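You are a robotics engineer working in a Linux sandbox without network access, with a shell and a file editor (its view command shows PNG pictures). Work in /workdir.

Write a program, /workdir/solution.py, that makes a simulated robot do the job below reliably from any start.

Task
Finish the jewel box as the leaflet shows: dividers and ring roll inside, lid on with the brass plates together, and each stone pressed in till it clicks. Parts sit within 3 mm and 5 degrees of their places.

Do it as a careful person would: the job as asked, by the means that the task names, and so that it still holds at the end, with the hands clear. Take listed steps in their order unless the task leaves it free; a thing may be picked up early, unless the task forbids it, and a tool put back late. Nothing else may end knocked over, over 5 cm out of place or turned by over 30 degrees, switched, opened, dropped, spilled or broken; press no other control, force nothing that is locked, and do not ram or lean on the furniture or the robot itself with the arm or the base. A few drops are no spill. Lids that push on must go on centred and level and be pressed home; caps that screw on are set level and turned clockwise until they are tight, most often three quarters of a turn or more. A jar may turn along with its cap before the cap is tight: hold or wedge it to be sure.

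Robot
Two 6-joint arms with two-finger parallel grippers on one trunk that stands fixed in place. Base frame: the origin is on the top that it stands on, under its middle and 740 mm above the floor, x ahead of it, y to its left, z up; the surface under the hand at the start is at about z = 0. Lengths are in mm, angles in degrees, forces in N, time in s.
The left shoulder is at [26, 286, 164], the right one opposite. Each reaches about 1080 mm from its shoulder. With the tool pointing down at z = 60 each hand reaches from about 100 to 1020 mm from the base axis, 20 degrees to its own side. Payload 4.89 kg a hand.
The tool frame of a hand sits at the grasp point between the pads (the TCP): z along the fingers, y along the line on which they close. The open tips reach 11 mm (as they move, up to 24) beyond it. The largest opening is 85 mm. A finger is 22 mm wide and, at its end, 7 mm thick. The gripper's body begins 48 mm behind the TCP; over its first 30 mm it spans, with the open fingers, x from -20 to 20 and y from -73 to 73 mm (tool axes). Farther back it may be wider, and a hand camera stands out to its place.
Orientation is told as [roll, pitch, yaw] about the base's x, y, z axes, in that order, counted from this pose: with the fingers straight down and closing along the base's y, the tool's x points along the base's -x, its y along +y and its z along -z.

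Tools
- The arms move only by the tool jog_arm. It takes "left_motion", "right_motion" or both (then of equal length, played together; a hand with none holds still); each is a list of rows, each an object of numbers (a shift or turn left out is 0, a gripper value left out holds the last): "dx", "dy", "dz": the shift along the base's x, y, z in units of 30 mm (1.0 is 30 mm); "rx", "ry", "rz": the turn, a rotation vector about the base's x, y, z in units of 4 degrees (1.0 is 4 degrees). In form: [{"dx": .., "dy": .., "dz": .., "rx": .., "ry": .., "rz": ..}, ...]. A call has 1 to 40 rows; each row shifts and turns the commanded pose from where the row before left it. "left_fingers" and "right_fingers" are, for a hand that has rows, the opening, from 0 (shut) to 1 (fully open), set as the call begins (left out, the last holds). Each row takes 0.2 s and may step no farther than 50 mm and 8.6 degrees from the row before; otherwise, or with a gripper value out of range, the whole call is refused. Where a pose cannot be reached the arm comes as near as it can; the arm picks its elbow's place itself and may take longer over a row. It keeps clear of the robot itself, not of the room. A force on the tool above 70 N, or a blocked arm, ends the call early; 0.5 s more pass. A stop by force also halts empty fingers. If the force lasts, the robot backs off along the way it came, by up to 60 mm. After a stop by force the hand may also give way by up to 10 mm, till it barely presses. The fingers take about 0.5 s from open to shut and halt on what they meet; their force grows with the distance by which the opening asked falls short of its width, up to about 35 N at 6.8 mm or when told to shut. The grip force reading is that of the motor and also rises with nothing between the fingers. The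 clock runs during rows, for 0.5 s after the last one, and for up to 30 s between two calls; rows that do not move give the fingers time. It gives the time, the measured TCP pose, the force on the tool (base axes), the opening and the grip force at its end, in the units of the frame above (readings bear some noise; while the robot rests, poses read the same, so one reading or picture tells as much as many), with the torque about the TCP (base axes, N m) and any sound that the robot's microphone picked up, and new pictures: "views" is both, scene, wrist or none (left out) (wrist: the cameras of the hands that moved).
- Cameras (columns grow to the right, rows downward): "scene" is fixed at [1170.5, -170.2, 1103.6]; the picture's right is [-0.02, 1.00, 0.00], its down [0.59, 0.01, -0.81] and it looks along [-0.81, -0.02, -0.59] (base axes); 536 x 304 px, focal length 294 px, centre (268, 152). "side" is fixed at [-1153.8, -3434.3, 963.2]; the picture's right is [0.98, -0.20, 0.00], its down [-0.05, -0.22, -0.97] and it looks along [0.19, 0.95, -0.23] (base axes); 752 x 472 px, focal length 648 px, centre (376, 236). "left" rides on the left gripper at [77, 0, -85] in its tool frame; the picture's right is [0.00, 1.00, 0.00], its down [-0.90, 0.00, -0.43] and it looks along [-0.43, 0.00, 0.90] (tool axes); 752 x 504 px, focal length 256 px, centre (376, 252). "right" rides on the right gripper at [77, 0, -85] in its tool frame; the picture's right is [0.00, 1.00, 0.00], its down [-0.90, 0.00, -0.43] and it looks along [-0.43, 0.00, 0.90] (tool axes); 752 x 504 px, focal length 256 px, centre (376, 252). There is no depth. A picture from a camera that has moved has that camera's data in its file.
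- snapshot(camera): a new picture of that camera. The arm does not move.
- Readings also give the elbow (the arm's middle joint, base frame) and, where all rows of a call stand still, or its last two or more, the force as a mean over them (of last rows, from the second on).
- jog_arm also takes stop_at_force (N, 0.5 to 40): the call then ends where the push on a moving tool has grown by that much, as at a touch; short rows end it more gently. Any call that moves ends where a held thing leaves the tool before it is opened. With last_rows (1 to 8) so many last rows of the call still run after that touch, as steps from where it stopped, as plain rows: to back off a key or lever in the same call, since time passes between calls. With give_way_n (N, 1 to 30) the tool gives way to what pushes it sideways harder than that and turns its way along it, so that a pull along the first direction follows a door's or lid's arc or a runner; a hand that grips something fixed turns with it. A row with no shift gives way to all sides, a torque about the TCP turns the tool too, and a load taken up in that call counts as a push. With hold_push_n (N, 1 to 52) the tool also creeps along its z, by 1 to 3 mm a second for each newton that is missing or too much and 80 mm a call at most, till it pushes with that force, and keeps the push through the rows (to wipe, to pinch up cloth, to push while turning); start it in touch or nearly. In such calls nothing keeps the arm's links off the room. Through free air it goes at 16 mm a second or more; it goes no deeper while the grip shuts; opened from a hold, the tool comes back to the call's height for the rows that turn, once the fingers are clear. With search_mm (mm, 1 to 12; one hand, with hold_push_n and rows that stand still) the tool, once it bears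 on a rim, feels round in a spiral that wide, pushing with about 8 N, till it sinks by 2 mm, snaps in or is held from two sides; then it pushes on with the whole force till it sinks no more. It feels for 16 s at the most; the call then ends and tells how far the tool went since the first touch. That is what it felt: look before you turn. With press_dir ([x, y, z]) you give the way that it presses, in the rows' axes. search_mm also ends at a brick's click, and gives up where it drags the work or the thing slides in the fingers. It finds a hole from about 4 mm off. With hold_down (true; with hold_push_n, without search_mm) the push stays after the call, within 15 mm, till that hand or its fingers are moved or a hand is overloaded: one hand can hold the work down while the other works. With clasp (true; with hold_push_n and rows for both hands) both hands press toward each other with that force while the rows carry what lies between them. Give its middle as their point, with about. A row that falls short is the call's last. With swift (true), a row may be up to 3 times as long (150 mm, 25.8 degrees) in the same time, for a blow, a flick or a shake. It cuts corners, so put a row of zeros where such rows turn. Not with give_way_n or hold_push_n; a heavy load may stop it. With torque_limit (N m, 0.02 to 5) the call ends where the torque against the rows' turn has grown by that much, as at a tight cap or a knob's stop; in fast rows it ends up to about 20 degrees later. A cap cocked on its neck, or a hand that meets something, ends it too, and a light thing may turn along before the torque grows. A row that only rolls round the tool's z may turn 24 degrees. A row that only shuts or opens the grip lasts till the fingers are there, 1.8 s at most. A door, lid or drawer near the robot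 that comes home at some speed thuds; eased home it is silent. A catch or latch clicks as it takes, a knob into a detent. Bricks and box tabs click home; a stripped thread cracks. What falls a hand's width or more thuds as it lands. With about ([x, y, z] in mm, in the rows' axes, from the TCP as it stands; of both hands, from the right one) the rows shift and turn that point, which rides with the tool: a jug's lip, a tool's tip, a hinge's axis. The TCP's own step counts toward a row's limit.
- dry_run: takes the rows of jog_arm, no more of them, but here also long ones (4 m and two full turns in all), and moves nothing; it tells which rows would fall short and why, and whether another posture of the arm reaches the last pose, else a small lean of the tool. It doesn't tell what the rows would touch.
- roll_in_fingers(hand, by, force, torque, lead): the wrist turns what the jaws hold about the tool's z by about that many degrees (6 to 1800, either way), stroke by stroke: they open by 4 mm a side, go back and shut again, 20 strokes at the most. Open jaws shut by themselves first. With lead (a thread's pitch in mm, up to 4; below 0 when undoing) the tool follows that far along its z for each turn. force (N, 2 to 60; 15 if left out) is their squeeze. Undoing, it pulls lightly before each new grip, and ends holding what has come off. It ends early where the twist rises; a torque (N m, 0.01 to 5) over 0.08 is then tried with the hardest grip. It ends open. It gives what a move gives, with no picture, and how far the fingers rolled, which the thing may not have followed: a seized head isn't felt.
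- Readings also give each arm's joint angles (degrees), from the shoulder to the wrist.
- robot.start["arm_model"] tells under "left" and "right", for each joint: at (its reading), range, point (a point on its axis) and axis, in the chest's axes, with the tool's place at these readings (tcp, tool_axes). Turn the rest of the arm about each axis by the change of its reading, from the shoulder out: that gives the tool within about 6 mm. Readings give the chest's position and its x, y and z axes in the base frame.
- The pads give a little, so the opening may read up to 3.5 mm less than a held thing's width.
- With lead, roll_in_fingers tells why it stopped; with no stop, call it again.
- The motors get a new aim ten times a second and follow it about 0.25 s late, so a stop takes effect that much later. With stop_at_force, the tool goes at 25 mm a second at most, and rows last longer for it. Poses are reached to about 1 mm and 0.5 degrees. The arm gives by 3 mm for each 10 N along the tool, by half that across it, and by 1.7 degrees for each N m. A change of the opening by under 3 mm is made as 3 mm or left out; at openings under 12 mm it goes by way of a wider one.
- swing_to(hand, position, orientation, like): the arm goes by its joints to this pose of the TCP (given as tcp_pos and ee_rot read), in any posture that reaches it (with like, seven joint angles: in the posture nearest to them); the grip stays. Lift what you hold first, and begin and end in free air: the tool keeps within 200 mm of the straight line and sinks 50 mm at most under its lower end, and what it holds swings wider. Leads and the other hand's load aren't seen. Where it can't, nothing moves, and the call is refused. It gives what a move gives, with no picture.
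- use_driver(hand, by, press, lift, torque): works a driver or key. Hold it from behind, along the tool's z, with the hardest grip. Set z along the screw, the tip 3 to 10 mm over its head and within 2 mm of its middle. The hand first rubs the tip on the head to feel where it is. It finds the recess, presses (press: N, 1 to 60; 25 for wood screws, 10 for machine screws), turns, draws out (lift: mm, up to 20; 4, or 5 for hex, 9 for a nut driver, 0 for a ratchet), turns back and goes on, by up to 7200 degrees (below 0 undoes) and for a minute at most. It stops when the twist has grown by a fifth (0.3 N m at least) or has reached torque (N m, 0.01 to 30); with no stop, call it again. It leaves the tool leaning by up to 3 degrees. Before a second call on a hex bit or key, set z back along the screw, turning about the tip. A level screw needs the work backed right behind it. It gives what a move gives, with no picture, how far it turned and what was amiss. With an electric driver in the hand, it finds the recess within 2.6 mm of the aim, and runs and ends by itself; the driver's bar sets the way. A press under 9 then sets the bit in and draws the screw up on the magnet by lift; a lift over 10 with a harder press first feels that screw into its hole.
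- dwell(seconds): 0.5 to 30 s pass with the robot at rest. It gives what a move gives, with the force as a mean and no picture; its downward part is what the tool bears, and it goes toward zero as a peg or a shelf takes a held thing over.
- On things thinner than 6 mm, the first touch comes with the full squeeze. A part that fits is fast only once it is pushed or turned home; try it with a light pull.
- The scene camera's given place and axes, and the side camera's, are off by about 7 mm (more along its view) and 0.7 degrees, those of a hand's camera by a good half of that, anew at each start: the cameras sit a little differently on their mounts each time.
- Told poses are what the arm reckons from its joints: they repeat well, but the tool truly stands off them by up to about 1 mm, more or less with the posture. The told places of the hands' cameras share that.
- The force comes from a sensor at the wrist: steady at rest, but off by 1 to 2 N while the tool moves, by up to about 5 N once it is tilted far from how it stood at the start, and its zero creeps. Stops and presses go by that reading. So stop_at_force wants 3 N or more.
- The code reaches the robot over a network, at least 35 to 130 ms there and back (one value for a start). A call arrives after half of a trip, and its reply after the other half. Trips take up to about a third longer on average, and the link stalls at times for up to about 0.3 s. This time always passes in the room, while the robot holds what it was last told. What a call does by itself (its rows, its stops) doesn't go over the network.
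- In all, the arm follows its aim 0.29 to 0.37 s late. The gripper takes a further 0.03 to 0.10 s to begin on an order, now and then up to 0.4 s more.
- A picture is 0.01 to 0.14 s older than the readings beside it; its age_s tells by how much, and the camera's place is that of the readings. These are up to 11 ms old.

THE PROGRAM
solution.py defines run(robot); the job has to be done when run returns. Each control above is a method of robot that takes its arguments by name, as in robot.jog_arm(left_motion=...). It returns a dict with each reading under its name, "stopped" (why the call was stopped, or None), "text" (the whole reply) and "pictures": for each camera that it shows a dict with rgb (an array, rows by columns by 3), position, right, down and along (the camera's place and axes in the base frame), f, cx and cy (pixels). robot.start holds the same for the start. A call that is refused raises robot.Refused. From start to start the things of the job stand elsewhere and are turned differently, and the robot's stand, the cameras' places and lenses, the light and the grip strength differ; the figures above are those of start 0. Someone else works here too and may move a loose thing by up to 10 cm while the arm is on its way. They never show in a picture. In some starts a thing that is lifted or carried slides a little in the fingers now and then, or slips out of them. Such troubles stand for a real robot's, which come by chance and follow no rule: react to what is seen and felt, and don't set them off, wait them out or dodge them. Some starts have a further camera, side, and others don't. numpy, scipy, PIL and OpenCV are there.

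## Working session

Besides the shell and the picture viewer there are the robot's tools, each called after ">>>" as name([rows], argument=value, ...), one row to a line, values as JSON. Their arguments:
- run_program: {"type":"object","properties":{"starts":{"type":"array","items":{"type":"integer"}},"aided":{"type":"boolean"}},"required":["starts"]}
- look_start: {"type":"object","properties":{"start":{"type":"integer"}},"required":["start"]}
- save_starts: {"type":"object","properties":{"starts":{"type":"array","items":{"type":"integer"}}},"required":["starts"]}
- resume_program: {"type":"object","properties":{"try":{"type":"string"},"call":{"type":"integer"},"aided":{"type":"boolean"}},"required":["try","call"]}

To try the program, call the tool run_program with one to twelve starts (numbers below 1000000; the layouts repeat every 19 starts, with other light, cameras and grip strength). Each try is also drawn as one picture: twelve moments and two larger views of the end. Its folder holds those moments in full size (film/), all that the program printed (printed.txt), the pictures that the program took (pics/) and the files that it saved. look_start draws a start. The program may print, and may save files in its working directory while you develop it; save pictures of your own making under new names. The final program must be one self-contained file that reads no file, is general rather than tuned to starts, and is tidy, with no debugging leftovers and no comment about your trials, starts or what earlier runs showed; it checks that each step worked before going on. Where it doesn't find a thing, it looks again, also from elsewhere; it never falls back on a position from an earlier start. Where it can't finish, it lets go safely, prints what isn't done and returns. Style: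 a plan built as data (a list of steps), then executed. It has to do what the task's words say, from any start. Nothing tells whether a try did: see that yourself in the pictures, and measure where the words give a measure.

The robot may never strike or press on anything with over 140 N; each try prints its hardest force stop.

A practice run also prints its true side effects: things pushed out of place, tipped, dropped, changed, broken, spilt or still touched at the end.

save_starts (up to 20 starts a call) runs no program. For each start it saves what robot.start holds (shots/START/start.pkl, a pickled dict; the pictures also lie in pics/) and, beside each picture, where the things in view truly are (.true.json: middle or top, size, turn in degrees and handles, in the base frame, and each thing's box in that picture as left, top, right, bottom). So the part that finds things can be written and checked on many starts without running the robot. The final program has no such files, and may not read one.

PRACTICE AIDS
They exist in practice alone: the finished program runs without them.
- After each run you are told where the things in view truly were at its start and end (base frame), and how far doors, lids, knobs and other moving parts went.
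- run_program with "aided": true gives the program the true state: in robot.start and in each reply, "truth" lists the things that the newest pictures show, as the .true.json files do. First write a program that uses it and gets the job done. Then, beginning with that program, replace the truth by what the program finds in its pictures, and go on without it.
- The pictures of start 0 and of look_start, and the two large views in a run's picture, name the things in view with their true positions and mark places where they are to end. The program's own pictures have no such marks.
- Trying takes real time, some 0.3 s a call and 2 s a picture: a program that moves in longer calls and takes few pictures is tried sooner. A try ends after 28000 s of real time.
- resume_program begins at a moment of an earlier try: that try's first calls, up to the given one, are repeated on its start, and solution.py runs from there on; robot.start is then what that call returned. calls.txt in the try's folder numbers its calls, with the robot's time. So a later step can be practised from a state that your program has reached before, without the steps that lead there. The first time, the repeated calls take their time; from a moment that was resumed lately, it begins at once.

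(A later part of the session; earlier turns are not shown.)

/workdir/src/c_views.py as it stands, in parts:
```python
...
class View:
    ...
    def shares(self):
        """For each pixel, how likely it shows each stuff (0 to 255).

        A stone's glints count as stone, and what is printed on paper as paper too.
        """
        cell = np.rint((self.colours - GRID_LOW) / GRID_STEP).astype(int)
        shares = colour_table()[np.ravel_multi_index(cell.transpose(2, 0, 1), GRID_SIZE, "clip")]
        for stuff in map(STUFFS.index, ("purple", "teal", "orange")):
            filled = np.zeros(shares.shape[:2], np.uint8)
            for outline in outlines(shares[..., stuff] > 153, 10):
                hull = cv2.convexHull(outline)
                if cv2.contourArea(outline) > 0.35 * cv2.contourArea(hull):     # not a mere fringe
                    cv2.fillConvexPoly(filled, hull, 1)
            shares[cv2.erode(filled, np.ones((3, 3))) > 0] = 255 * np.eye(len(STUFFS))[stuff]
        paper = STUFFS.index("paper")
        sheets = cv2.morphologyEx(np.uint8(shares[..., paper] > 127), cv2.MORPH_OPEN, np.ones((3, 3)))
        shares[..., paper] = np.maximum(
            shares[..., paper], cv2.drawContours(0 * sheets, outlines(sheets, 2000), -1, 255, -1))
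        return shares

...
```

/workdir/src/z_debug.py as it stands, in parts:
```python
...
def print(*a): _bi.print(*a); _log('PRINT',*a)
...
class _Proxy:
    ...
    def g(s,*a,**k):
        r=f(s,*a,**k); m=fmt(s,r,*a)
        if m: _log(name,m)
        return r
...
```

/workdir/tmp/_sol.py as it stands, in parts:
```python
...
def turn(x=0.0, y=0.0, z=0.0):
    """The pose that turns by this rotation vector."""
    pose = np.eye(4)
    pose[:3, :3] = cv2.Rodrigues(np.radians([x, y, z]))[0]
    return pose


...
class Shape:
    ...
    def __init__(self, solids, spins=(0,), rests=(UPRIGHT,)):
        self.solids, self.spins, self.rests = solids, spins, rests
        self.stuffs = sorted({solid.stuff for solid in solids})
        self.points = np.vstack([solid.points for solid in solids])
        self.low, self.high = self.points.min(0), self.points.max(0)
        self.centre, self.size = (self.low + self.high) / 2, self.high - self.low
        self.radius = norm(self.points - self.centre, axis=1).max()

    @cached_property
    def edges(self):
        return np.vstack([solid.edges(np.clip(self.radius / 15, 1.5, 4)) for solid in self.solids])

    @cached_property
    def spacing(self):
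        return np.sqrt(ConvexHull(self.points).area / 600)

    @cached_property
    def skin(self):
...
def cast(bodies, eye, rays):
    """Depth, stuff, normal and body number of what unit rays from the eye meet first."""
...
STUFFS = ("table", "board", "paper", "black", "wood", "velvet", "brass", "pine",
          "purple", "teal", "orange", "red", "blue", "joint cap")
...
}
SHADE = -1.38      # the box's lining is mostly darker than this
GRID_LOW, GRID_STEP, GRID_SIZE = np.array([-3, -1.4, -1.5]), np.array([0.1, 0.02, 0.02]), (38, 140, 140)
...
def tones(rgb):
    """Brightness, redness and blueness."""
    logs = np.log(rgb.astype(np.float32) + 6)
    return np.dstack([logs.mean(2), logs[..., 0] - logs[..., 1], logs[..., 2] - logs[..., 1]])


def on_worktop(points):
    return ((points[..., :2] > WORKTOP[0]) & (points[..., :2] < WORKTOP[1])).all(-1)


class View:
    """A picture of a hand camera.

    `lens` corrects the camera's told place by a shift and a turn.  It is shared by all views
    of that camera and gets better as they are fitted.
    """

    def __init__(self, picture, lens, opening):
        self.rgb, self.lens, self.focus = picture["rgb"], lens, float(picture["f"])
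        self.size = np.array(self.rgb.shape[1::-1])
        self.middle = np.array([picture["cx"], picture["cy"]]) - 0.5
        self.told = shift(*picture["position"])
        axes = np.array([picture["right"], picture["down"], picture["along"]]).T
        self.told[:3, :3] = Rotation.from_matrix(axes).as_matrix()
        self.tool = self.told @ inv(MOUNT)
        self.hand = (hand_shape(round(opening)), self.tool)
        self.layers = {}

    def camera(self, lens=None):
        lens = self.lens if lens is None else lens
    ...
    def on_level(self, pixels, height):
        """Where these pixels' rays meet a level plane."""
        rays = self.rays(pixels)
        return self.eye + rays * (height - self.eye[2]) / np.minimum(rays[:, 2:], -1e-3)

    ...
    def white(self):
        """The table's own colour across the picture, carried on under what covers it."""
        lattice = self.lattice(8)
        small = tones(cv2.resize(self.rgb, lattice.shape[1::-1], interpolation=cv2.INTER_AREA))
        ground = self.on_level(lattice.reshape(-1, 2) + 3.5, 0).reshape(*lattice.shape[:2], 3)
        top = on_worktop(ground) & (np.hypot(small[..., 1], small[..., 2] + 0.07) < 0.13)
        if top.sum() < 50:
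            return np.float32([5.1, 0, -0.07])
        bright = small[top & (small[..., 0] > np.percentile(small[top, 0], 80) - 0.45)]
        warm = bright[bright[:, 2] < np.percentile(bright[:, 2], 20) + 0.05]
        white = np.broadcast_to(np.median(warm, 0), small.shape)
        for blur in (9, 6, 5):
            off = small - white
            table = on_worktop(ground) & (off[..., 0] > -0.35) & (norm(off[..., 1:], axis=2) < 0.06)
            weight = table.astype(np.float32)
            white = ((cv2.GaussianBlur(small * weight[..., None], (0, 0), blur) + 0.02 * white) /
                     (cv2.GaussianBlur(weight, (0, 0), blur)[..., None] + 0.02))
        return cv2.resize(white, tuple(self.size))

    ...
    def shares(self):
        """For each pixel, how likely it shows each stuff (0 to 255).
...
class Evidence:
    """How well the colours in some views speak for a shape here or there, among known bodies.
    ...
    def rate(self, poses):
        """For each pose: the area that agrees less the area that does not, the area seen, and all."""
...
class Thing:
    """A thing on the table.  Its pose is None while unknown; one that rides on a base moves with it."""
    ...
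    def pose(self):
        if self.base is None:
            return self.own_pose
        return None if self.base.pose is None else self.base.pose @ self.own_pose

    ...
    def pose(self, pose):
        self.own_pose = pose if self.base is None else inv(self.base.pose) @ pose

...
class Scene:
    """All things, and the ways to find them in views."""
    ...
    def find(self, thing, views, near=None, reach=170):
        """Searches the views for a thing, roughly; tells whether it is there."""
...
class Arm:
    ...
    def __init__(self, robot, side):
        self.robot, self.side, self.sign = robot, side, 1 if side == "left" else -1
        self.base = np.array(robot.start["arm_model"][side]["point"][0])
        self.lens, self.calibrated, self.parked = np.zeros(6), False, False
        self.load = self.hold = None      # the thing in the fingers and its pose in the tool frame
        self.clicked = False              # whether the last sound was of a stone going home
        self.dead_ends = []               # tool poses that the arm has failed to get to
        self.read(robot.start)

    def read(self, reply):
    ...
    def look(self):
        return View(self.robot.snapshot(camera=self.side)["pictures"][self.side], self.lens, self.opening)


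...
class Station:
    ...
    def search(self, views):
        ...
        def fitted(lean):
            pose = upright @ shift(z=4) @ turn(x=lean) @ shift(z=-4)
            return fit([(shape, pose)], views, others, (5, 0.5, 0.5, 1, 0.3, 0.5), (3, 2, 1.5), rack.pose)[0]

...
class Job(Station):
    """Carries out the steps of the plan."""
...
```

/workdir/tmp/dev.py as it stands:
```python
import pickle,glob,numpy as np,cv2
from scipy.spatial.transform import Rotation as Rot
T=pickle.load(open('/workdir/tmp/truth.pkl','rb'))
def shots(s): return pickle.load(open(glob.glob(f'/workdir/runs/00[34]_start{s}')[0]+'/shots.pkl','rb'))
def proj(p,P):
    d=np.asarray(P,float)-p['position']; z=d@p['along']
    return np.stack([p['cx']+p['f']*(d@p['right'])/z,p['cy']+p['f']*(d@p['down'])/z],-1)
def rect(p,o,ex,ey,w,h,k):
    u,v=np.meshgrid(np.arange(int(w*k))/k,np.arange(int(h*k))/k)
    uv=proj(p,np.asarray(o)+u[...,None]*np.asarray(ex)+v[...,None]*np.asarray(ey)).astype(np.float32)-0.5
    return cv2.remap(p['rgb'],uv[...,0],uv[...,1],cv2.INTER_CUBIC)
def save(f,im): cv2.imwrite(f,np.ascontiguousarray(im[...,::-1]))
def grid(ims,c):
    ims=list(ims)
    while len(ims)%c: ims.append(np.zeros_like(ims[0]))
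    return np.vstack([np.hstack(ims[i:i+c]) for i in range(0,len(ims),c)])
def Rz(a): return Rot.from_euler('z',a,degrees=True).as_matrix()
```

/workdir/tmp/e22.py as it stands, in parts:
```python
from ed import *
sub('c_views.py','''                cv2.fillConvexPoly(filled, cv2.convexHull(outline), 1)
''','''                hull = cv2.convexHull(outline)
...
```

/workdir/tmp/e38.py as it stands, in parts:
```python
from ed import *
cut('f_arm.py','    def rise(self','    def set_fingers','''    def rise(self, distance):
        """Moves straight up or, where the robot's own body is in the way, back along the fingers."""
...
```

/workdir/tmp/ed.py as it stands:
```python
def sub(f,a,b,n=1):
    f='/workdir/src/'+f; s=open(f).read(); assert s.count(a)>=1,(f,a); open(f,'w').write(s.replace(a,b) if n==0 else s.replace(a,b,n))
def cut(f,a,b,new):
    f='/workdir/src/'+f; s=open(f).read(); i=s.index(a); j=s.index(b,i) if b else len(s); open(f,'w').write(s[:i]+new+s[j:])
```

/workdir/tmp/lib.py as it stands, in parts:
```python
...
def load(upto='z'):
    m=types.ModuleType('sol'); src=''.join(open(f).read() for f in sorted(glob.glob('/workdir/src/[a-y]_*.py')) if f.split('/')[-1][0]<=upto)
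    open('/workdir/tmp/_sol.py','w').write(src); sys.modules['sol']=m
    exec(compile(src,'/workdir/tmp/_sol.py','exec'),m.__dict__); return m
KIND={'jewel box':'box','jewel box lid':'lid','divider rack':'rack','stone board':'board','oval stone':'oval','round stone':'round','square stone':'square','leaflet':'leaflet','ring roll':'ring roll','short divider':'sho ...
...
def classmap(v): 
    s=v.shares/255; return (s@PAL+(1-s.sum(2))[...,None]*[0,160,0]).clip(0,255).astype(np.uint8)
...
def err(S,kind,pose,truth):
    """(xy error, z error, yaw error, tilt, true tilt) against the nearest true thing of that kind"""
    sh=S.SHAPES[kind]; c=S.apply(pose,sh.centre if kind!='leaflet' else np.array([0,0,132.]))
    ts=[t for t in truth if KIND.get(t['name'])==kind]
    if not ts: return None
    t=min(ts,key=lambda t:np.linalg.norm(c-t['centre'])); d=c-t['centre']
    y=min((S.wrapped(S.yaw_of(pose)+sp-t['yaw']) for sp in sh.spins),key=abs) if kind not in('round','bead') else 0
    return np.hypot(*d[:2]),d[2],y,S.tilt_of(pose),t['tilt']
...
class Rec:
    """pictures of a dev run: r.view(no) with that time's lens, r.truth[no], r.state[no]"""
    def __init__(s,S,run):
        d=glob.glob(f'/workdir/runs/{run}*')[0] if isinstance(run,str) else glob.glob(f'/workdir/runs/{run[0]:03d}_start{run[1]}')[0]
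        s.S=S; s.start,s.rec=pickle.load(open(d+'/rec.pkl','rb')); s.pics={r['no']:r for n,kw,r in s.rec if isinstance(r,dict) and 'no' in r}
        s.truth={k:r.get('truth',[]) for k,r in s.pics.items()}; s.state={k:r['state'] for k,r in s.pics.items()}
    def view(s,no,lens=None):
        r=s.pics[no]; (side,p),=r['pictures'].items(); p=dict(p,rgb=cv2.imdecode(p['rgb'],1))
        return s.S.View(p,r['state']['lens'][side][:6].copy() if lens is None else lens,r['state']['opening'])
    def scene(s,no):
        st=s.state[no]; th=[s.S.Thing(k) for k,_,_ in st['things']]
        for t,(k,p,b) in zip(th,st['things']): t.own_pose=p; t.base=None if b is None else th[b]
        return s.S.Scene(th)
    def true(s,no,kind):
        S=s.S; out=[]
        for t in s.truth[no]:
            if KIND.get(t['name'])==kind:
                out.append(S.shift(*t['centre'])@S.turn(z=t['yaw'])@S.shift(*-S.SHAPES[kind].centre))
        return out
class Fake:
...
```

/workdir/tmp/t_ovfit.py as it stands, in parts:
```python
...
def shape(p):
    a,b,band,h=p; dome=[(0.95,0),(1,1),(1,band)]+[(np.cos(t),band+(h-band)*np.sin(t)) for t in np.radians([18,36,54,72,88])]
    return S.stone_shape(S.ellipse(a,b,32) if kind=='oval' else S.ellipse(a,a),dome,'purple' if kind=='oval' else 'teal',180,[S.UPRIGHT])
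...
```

View /workdir/tmp/m.png

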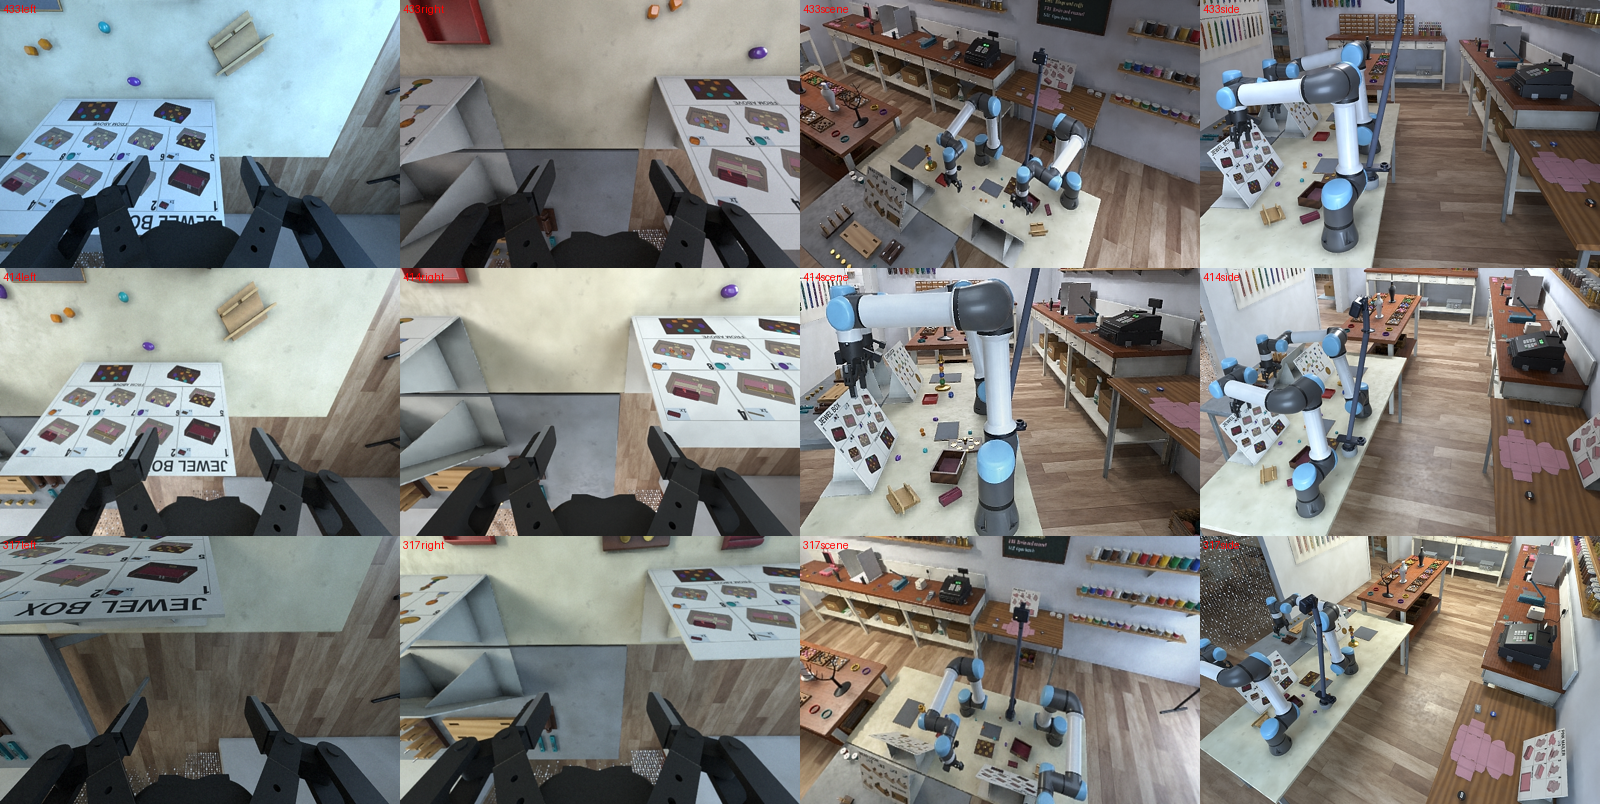

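```bash
cd /workdir/tmp; cat > e41.py <<'EOF'
from ed import *
sub('c_views.py','''SHADE = -1.38 ''','''TABLE_TINT = np.array([0, -0.07])     # the table's own redness and blueness, without a colour cast
SHADE = -1.38 ''')
sub('c_views.py','''    `lens` corrects the camera's told place by a shift and a turn.  It is shared by all views
    of that camera and gets better as they are fitted.
    """

    def __init__(self, picture, lens, opening):
''','''    `lens` corrects the camera's told place by a shift and a turn; `tints` tell its colour cast.
    Both are shared by all views of that camera, and get better with them.
    """

    def __init__(self, picture, lens, opening, tints):
''')
sub('c_views.py','''        self.layers = {}

''','''        self.layers, self.tints = {}, tints
        cells, on_top = self.cells(self.rgb)
        if on_top.any():
            tints.append(np.median(brighter(cells[on_top]), 0)[1:])

''')
cut('c_views.py','''    @cached_property
    def smooth(self):''','''        for blur in (9, 6, 5):''','''    def cells(self, image):
        """The tones of an image's cells of 8 pixels, and which of them look toward the worktop."""
        lattice = self.lattice(8)
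        ground = self.on_level(lattice.reshape(-1, 2) + 3.5, 0).reshape(*lattice.shape[:2], 3)
        small = cv2.resize(image, lattice.shape[1::-1], interpolation=cv2.INTER_AREA)
        return tones(small), on_worktop(ground)

    @cached_property
    def smooth(self):
        """The picture with less grain, and without the camera's colour cast."""
        red, blue = np.exp(TABLE_TINT - np.median(self.tints or [TABLE_TINT], 0))
        return cv2.GaussianBlur(self.rgb * np.float32([red, 1, blue]), (0, 0), 0.7)

    def white(self):
        """The table's own colour across the picture, carried on under what covers it."""
        cells, on_top = self.cells(self.smooth)
        neutral = on_top & (norm(cells[..., 1:] - TABLE_TINT, axis=2) < 0.13)
        if neutral.sum() < 50:
            return np.float32([5.1, *TABLE_TINT])
        bright = brighter(cells[neutral])
        warm = bright[bright[:, 2] < np.percentile(bright[:, 2], 20) + 0.05]
        white = np.broadcast_to(np.median(warm, 0), cells.shape)
''')
sub('c_views.py','''            off = small - white
            table = on_worktop(ground) & (off[..., 0] > -0.35) & (norm(off[..., 1:], axis=2) < 0.06)
            weight = table.astype(np.float32)
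            white = ((cv2.GaussianBlur(small * weight''','''            off = cells - white
            weight = np.float32(on_top & (off[..., 0] > -0.35) & (norm(off[..., 1:], axis=2) < 0.06))
            white = ((cv2.GaussianBlur(cells * weight''')
sub('c_views.py','''def on_worktop(points):''','''def brighter(samples):
    """Those of a list of tones that are not much darker than its brightest."""
    return samples[samples[:, 0] > np.percentile(samples[:, 0], 80) - 0.45]


def on_worktop(points):''')
sub('f_arm.py','''        self.lens, self.calibrated, self.parked = np.zeros(6), False, False
''','''        self.lens, self.tints = np.zeros(6), []
        self.calibrated = self.parked = False
''')
sub('f_arm.py','''        return View(self.robot.snapshot(camera=self.side)["pictures"][self.side], self.lens, self.opening)''',
'''        picture = self.robot.snapshot(camera=self.side)["pictures"][self.side]
        return View(picture, self.lens, self.opening, self.tints)''')
EOF
python e41.py; python - <<'EOF'
s=open('lib.py').read()
s=s.replace("exec(compile(src,'/workdir/tmp/_sol.py','exec'),m.__dict__); return m","exec(compile(src,'/workdir/tmp/_sol.py','exec'),m.__dict__); m.View.__init__.__defaults__=(None,); f=m.View.__init__\n    m.View.__init__=lambda s,p,l,o,t=None: f(s,p,l,o,[] if t is None else t); return m")
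s=s.replace("s.S=S; s.start","s.S=S; s.tints={'left':[],'right':[]}; s.warp=lambda rgb:rgb; s.start")
s=s.replace("p=dict(p,rgb=cv2.imdecode(p['rgb'],1))\n        return s.S.View(p,r['state']['lens'][side][:6].copy() if lens is None else lens,r['state']['opening'])","p=dict(p,rgb=s.warp(cv2.imdecode(p['rgb'],1)))\n        return s.S.View(p,r['state']['lens'][side][:6].copy() if lens is None else lens,r['state']['opening'],s.tints[side])")
open('lib.py','w').write(s)
EOF
cat > t_433.py <<'EOF'
from lib import *
from PIL import Image
S=load(); r=Rec(S,(46,433)); lens=np.zeros(6); j=S.Job(Fake(r.start)); vs=[r.view(n,lens) for n in range(1,5)]; print(np.round(r.tints['left'],2)); j.search(vs)
truth=[t for n in range(1,5) for t in r.truth[n]]
for th in j.scene.things: print(th.kind,None if th.pose is None else np.round(err(S,th.kind,th.pose,truth) or -1,1))
Image.fromarray(np.vstack([np.hstack([v.smooth.clip(0,255).astype(np.uint8),classmap(v)]) for v in (vs[0],vs[3])])).save('m.png')
EOF
OMP_NUM_THREADS=1 python t_433.py
```

```text
[[-0.21  0.07]
 [-0.21  0.08]
 [-0.21  0.08]
 [-0.21  0.08]]
box [   7.7    0.  -179.6    0.     0. ]
leaflet [113.6  -1.   53.8   0.    0. ]
lid [ 3. -0.  1.  0.  0.]
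tray -1
bead -1
board [ 1.2 -0.   0.1  0.   0. ]
rack [ 9.4 -0.  -0.3  0.   0. ]
long divider None
short divider None
ring roll [ 9.7  6.  -0.4 90.   0. ]
oval [ 1.6  0.4 -1.9  0.   0. ]
oval [3.9 0.4 0.6 0.  0. ]
round [5.4 0.2 0.  0.  0. ]
round [2.8 0.2 0.  0.  0. ]
square [4.4 0.  0.1 0.  0. ]
square [  3.9   0.  -18.    0.    0. ]
```

View /workdir/tmp/m.png

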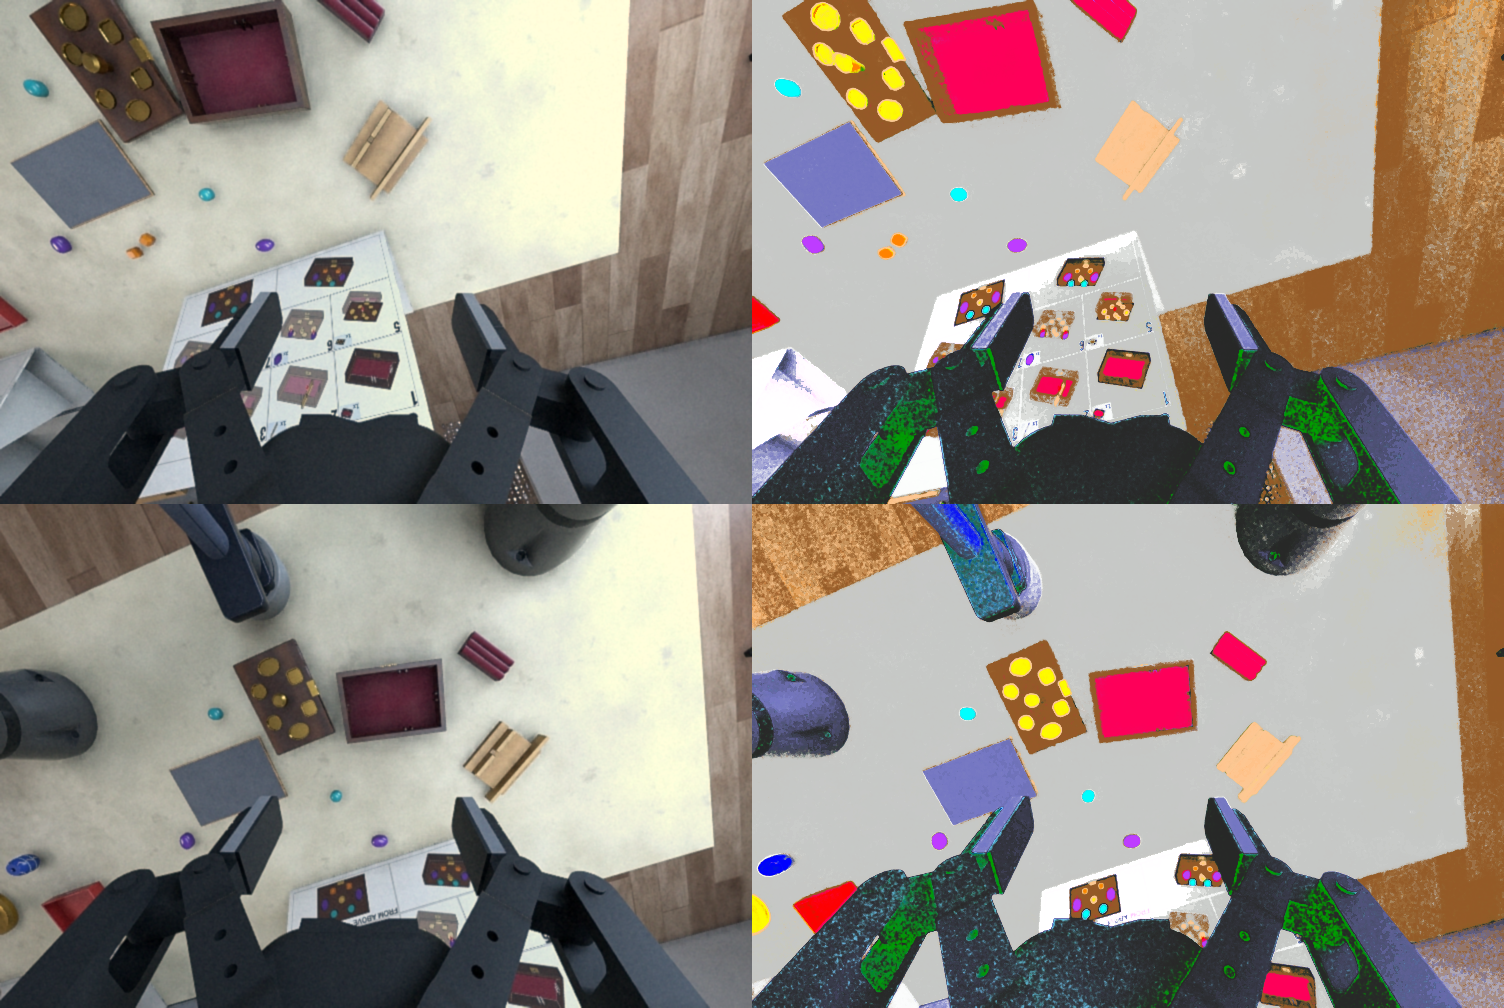

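```bash
cd /workdir/tmp; cat > t_curve.py <<'EOF'
from lib import *
S=load()
for run in ((46,433),(46,414),(46,432)):
    r=Rec(S,run); P=[]
    for n in range(1,5):
        v=r.view(n,np.zeros(6)); lat=v.lattice(8); sm=cv2.resize(v.rgb.astype(np.float32),lat.shape[1::-1],interpolation=cv2.INTER_AREA)
        t=cv2.resize(v.shares[...,0],lat.shape[1::-1],interpolation=cv2.INTER_AREA)>215; g=v.on_level(lat.reshape(-1,2)+3.5,0).reshape(*lat.shape[:2],3)
        P.append(sm[t&S.on_worktop(g)&(g[...,0]<480)&(g[...,0]>50)])
    P=np.vstack(P); print(run)
    for lo in range(80,255,12):
        m=(P[:,0]>=lo)&(P[:,0]<lo+12)
        if m.sum()>5: q=np.median(P[m],0); print('  ',m.sum(),q.round(0),np.log(q[[0,2]]/q[1]).round(3))
EOF
OMP_NUM_THREADS=1 python t_curve.py
```

```text
(46, 433)
   108 [ 87. 103. 108.] [-0.174  0.041]
   180 [ 98. 120. 126.] [-0.195  0.056]
   347 [112. 137. 147.] [-0.206  0.065]
   1262 [123. 150. 161.] [-0.204  0.066]
   780 [134. 166. 179.] [-0.212  0.08 ]
   927 [146. 182. 197.] [-0.215  0.081]
   807 [157. 195. 212.] [-0.218  0.082]
   709 [170. 211. 229.] [-0.218  0.083]
   424 [181. 227. 248.] [-0.223  0.088]
   426 [193. 242. 254.] [-0.224  0.048]
   180 [204. 254. 254.] [-0.22   0.002]
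(46, 414)
   26 [88. 91. 84.] [-0.039 -0.087]
   45 [100. 102.  92.] [-0.027 -0.106]
   74 [112. 115. 105.] [-0.024 -0.093]
   91 [123. 128. 118.] [-0.04  -0.086]
   288 [136. 140. 129.] [-0.034 -0.086]
   345 [146. 151. 139.] [-0.035 -0.08 ]
   416 [158. 164. 153.] [-0.036 -0.073]
   546 [170. 176. 164.] [-0.035 -0.073]
   773 [183. 188. 173.] [-0.028 -0.084]
   870 [194. 201. 186.] [-0.032 -0.076]
   1178 [207. 213. 199.] [-0.032 -0.072]
   1263 [216. 225. 214.] [-0.039 -0.051]
   307 [229. 239. 228.] [-0.042 -0.048]
   21 [237. 248. 237.] [-0.045 -0.045]
(46, 432)
   10 [86. 87. 81.] [-0.013 -0.068]
   6 [101.  98.  85.] [ 0.028 -0.139]
   12 [113. 111.  97.] [ 0.017 -0.128]
   27 [124. 119. 104.] [ 0.04  -0.136]
   41 [135. 137. 125.] [-0.01  -0.089]
   166 [148. 150. 138.] [-0.014 -0.083]
   393 [158. 159. 146.] [-0.008 -0.084]
   837 [171. 173. 159.] [-0.008 -0.081]
   1224 [181. 183. 168.] [-0.006 -0.081]
   1103 [194. 195. 180.] [-0.005 -0.08 ]
   1501 [206. 204. 181.] [ 0.007 -0.121]
   590 [215. 211. 186.] [ 0.022 -0.124]
   245 [229. 225. 204.] [ 0.018 -0.1  ]
   22 [237. 234. 215.] [ 0.012 -0.087]
```

```bash
cd /workdir/tmp; cat > e42.py <<'EOF'
from ed import *
cut('c_views.py','''        """The picture with less grain, and without the camera's colour cast."""''','''    def white(self):''','''        """The picture with less grain, and without the camera's colour cast."""
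        red, blue = np.exp(TABLE_TINT - np.median(self.tints or [TABLE_TINT], 0))
        gains = np.float32([red, 1, blue])
        even = self.rgb * gains
        even = np.where(self.rgb > GLARE, np.maximum(even, even[..., [gains.argmax()]] - 15), even)
        return cv2.GaussianBlur(even, (0, 0), 0.7)

''')
sub('c_views.py','''SHADE = -1.38 ''','''GLARE = 251        # a channel that reads more may truly be brighter still
SHADE = -1.38 ''')
sub('c_views.py','''        paper = STUFFS.index("paper")
''','''        table, paper = map(STUFFS.index, ("table", "paper"))
        glare = self.rgb[..., 2] > GLARE
        shares[glare, table] = shares[glare, paper] = shares[glare, table] // 2 + shares[glare, paper] // 2
''')
sub('c_views.py','''        A stone's glints count as stone, and what is printed on paper as paper too.
''','''        A stone's glints count as stone, and what is printed on paper as paper too.
        In glare, paper and table cannot be told apart.
''')
EOF
python e42.py; OMP_NUM_THREADS=1 python t_433.py
cat > t_casts.py <<'EOF'
"""first survey of recorded aided runs under added colour casts, calibrated lens"""
from lib import *
import os
S=load(); G={'none':(1,1,1),'cyan':(.85,1.05,1.22),'warm':(1.22,1.03,.8),'green':(.9,1.15,.9),'pink':(1.15,.92,1.15),'dim':(.55,.55,.55),'bright':(1.25,1.25,1.25)}
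runs=[(26,k) for k in (300,302,303,304,305,306,307,308,309)]+[(27,310),(27,311),(27,312),(27,313),(29,316),(29,317),(29,318),(46,432),(46,430),(46,414)]
runs=[q for q in runs if os.path.exists(f'/workdir/runs/{q[0]:03d}_start{q[1]}/rec.pkl')]
for run in runs[int(sys.argv[1])::2]:
    r=Rec(S,run); truth=[t for n in range(1,5) for t in r.truth[n]]; every=[t for n in r.truth for t in r.truth[n]]; out=[]
    for name in sys.argv[2:] or G:
        g=np.float32(G[name]); r.tints={'left':[],'right':[]}; r.warp=lambda rgb:np.clip(rgb*g+.5,0,255).astype(np.uint8)
        lens=r.state[9]['lens']['left'].copy(); j=S.Job(Fake(r.start)); vs=[r.view(n,lens) for n in range(1,5)]; j.search(vs); bad=[]
        for th in j.scene.things:
            if th.pose is None:
                if th.kind not in('tray','bead'): bad.append(th.kind+':none')
                continue
            e=err(S,th.kind,th.pose,every if th.kind in S.CUPS else truth)
            if e is not None and (e[0]>(15 if th.kind!='leaflet' else 30) or th.kind in('leaflet','lid') and abs(e[2])>8): bad.append(f'{th.kind}:{e[0]:.0f},{e[2]:.0f}')
        out.append(f'{name}{bad}' if bad else '')
    print(run,*out,flush=True)
EOF
(OMP_NUM_THREADS=1 timeout 560 python t_casts.py 0 > c0.txt 2>&1 & OMP_NUM_THREADS=1 timeout 560 python t_casts.py 1 > c1.txt 2>&1; wait); cat c0.txt c1.txt
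```

```text
[[-0.21  0.07]
 [-0.21  0.08]
 [-0.21  0.08]
 [-0.21  0.08]]
box [   7.7    0.  -179.6    0.     0. ]
leaflet [122.1  -1.   58.    0.    0. ]
lid [ 3. -0.  1.  0.  0.]
tray -1
bead -1
board [ 1.2 -0.   0.1  0.   0. ]
rack [ 9.5 -0.  -0.2  0.   0. ]
long divider None
short divider None
ring roll [ 9.8  6.  -0.7 90.   0. ]
oval [ 1.6  0.4 -1.7  0.   0. ]
oval [4.5 0.4 0.6 0.  0. ]
round [5.4 0.2 0.  0.  0. ]
round [2.8 0.2 0.  0.  0. ]
square [4.4 0.  0.1 0.  0. ]
square [  3.9   0.  -18.    0.    0. ]
(26, 300)       
(26, 303)       
(26, 305)       
(26, 307)  cyan['leaflet:none']     bright['leaflet:none']
(26, 309)       
(27, 311)       
(27, 313)  cyan['leaflet:none']   pink['leaflet:none']  bright['leaflet:none']
(29, 317)       
(46, 432)  cyan['leaflet:none']     bright['leaflet:406,152']
(46, 414)  cyan['leaflet:none']   pink['leaflet:none']  bright['leaflet:none']
(26, 302)  cyan['leaflet:none']   pink['leaflet:none']  bright['leaflet:none']
(26, 304)       
(26, 306)       
(26, 308)       
(27, 310)  cyan['leaflet:508,136']     bright['leaflet:none']
(27, 312)       
(29, 316)       
(29, 318)       
(46, 430)       
```

```bash
cd /workdir/tmp; cat > t_lf.py <<'EOF'
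from lib import *
from PIL import Image
S=load(); rows=[]
for run,g in (((46,433),(1,1,1)),((46,414),(1.25,1.25,1.25)),((46,432),(1.25,1.25,1.25)),((27,310),(.85,1.05,1.22))):
    r=Rec(S,run); g=np.float32(g); r.warp=lambda rgb:np.clip(rgb*g+.5,0,255).astype(np.uint8); lens=np.zeros(6); vs=[r.view(n,lens) for n in range(1,5)]
    ims=[]
    for v in vs[:2]: ims+=[v.rgb,np.dstack([v.shares[...,2]]*3)]
    rows.append(np.hstack([cv2.resize(i,(450,300),interpolation=cv2.INTER_AREA) for i in ims]))
Image.fromarray(np.vstack(rows)).save('m.png')
EOF
OMP_NUM_THREADS=1 python t_lf.py; cat t_leaf.py
```

```text
from lib import *
S=load('e'); globals().update({k:v for k,v in S.__dict__.items() if k[0]!='_'})
ims=[]
for s in range(19):
    L={h:np.zeros(7) for h in('left','right')}
    V=[View(x['pic'],L[x['hand']],85) for x in shots(s)]
    th=[Thing(k) for k in('leaflet','leaflet')]
    sc=Scene(th); out=[]; t0=time.time()
    for t in th:
        ok=sc.find(t,V)
        if ok:
            e=err(S,t.kind,t.pose,T[s]); sco=Evidence(t.shape,V,sc.bodies(t)).rate(t.pose[None])
            out.append(f"{t.pose[:2,3].round()} {yaw_of(t.pose):.0f} e{e[0]:.0f},{e[2]:.0f} q{sco[0][0]/sco[1][0]:.2f} s{sco[1][0]/sco[2][0]:.2f}")
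    print(s,f'{time.time()-t0:.0f}s',' | '.join(out),flush=True)
```

View /workdir/tmp/m.png

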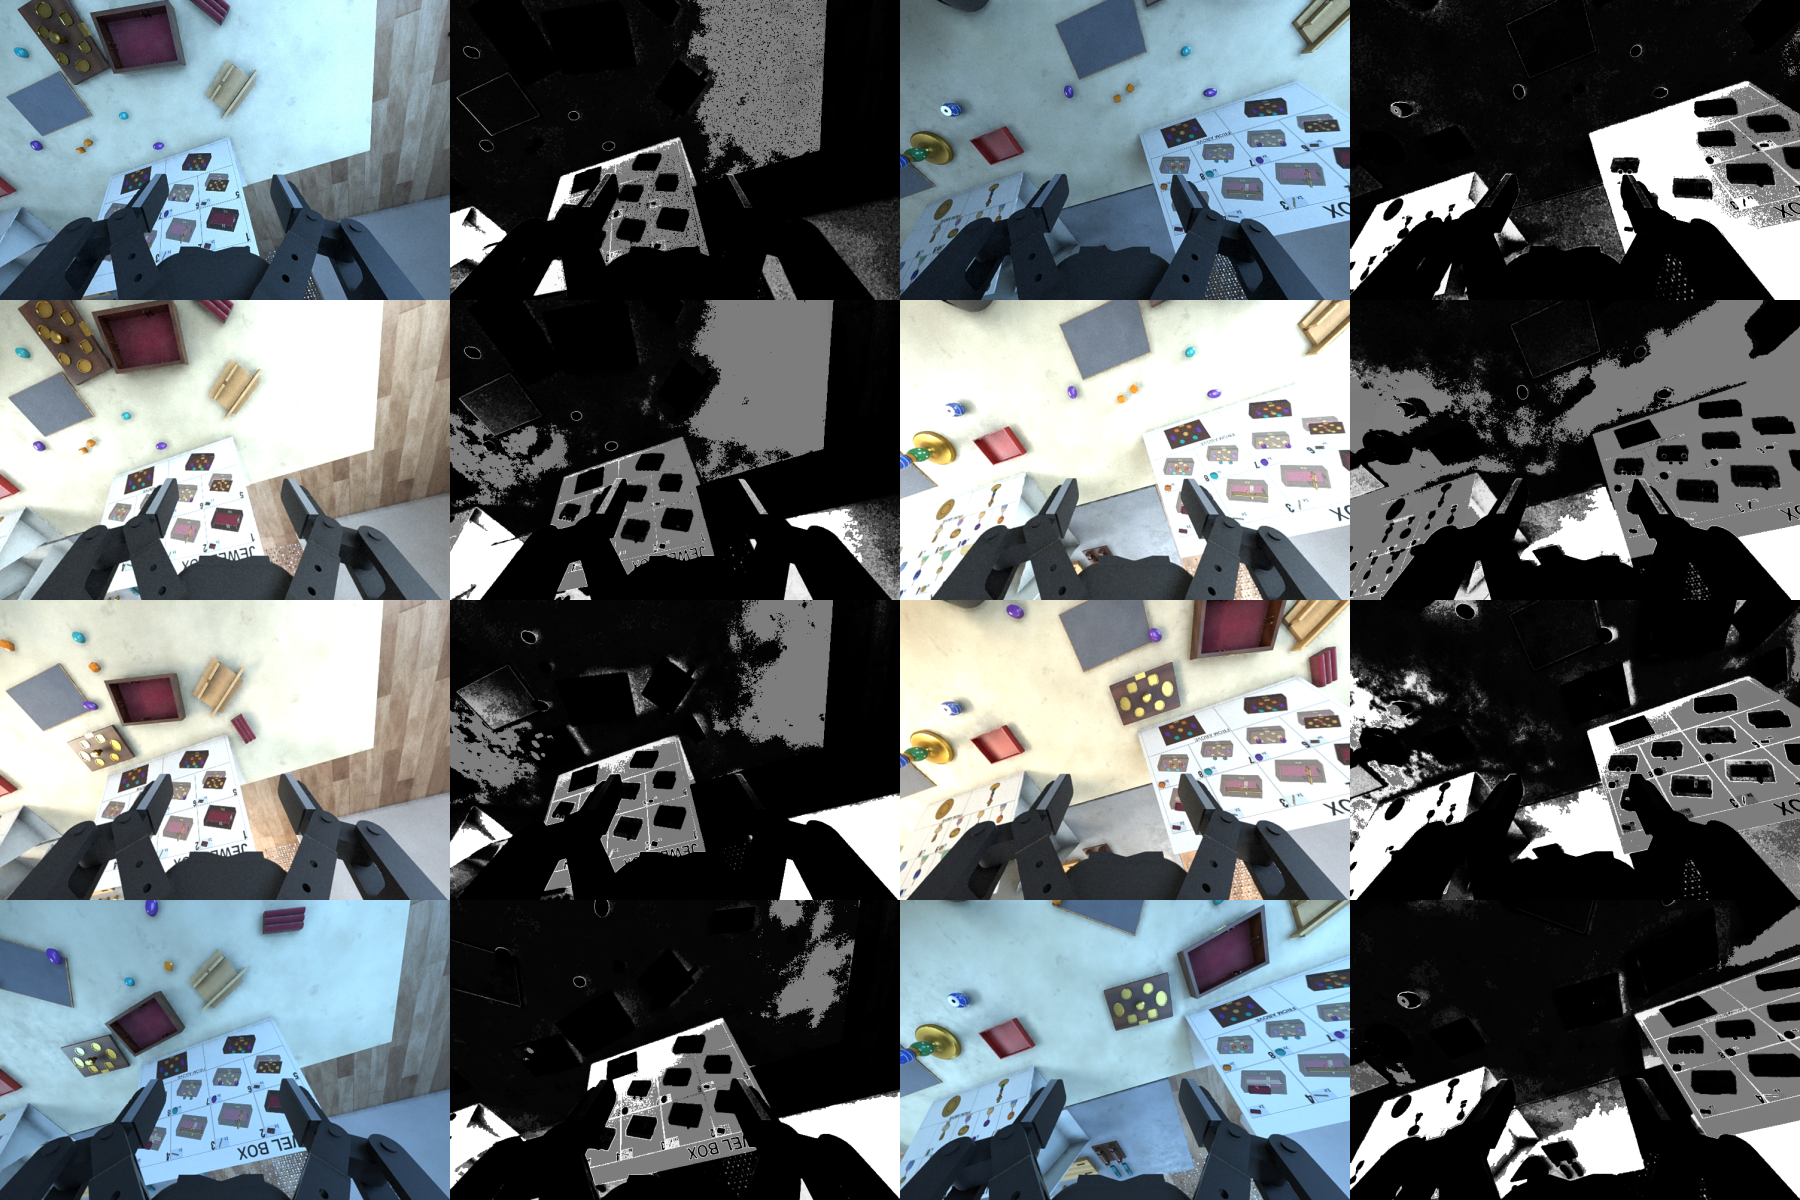

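```bash
cd /workdir/tmp; cat > e43.py <<'EOF'
from ed import *
cut('c_views.py','''        table, paper = map(STUFFS.index, ("table", "paper"))''','''        shares[..., paper] = np.maximum(''','''        table, paper = map(STUFFS.index, ("table", "paper"))
        glare = self.rgb[..., 2] > GLARE
        around = cv2.GaussianBlur((np.float32(shares[..., paper]) - shares[..., table]) * ~glare, (0, 0), 8)
        papery = np.where(glare, around > 0, shares[..., paper] > 127)
        sheets = cv2.morphologyEx(np.uint8(papery), cv2.MORPH_OPEN, np.ones((3, 3)))
''')
sub('c_views.py','''        In glare, paper and table cannot be told apart.
''','''        Glare, in which paper and table look the same, is told by what is around it.
''')
EOF
python e43.py; OMP_NUM_THREADS=1 python t_433.py | grep leaf; OMP_NUM_THREADS=1 python t_lf.py; 
cat > t_leaf2.py <<'EOF'
"""leaflet only, under added casts, raw lens"""
from lib import *
import os
S=load(); G={'none':(1,1,1),'cyan':(.85,1.05,1.22),'warm':(1.22,1.03,.8),'pink':(1.15,.92,1.15),'bright':(1.25,1.25,1.25)}
runs=[(26,k) for k in (300,302,303,304,305,306,307,308,309)]+[(27,310),(27,311),(27,312),(27,313),(29,316),(29,317),(29,318),(46,432),(46,430),(46,414),(46,433)]
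for run in runs[int(sys.argv[1])::2]:
    r=Rec(S,run); truth=[t for n in range(1,5) for t in r.truth[n]]; out=[]
    for name in G:
        g=np.float32(G[name]); r.tints={'left':[],'right':[]}; r.warp=lambda rgb:np.clip(rgb*g+.5,0,255).astype(np.uint8)
        vs=[r.view(n,np.zeros(6)) for n in range(1,5)]; box,th=S.Thing('box'),S.Thing('leaflet'); sc=S.Scene([box,th]); box.pose=r.true(next(n for n in range(1,5) if r.true(n,'box')),'box')[0]
        if sc.find(th,vs,box.centre,520):
            e=err(S,'leaflet',th.pose,truth); q=S.Evidence(th.shape,vs,[box.body]).rate(th.pose[None]); out.append(f'{name}:{e[0]:.0f},{e[2]:.0f},q{q[0][0]/q[1][0]:.2f}'+'!!'*int(e[0]>30))
        else: out.append(name+':NONE')
    print(run,*out,flush=True)
EOF
(OMP_NUM_THREADS=1 timeout 560 python t_leaf2.py 0 > c0.txt 2>&1 & OMP_NUM_THREADS=1 timeout 560 python t_leaf2.py 1 > c1.txt 2>&1; wait); cat c0.txt c1.txt
```

```text
leaflet [88.6 -1.  49.1  0.   0. ]
(26, 300) none:4,-0,q0.88 cyan:4,-0,q0.86 warm:4,-0,q0.88 pink:4,0,q0.88 bright:5,-0,q0.86
(26, 303) none:9,-0,q0.83 cyan:9,0,q0.81 warm:9,-0,q0.83 pink:9,-0,q0.83 bright:6,2,q0.54
(26, 305) none:6,0,q0.86 cyan:6,1,q0.86 warm:6,0,q0.86 pink:6,1,q0.86 bright:7,0,q0.86
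(26, 307) none:7,-1,q0.86 cyan:11,-3,q0.69 warm:7,-1,q0.86 pink:6,-1,q0.56 bright:56,30,q0.60!!
(26, 309) none:5,-2,q0.86 cyan:5,-2,q0.86 warm:10,0,q0.86 pink:6,-2,q0.86 bright:10,0,q0.86
(27, 311) none:4,1,q0.78 cyan:4,1,q0.78 warm:4,1,q0.78 pink:4,1,q0.78 bright:4,1,q0.78
(27, 313) none:4,1,q0.88 cyan:6,2,q0.64 warm:5,1,q0.88 pink:8,-2,q0.40 bright:NONE
(29, 317) none:4,-0,q0.93 cyan:5,-1,q0.94 warm:5,-1,q0.94 pink:4,-0,q0.93 bright:5,-1,q0.94
(46, 432) none:4,-0,q0.89 cyan:7,1,q0.69 warm:4,0,q0.92 pink:4,-0,q0.91 bright:5,0,q0.73
(46, 414) none:6,0,q0.62 cyan:233,8,q0.32!! warm:3,1,q0.92 pink:284,30,q0.58!! bright:186,159,q0.67!!
(26, 302) none:8,-3,q0.88 cyan:276,75,q0.38!! warm:2,2,q0.86 pink:9,-2,q0.52 bright:199,33,q0.35!!
(26, 304) none:2,1,q0.82 cyan:2,-0,q0.81 warm:2,1,q0.82 pink:2,1,q0.82 bright:3,-1,q0.81
(26, 306) none:11,1,q0.93 cyan:9,1,q0.92 warm:9,1,q0.93 pink:11,1,q0.93 bright:10,1,q0.92
(26, 308) none:1,3,q0.90 cyan:3,2,q0.79 warm:3,2,q0.90 pink:1,3,q0.90 bright:2,2,q0.74
(27, 310) none:8,1,q0.87 cyan:156,31,q0.32!! warm:7,0,q0.87 pink:7,0,q0.67 bright:509,139,q0.47!!
(27, 312) none:5,1,q0.92 cyan:5,1,q0.88 warm:6,0,q0.92 pink:6,0,q0.92 bright:5,1,q0.89
(29, 316) none:5,1,q0.89 cyan:5,1,q0.89 warm:5,1,q0.89 pink:5,1,q0.89 bright:5,1,q0.88
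(29, 318) none:3,-1,q0.92 cyan:3,-1,q0.92 warm:3,-1,q0.92 pink:3,-1,q0.92 bright:3,-0,q0.93
(46, 430) none:1,2,q0.83 cyan:2,-0,q0.69 warm:2,-0,q0.84 pink:1,2,q0.82 bright:1,-0,q0.67
(46, 433) none:88,49,q0.52!! cyan:5,-3,q0.57 warm:114,54,q0.54!! pink:9,-4,q0.32 bright:114,59,q0.68!!
```

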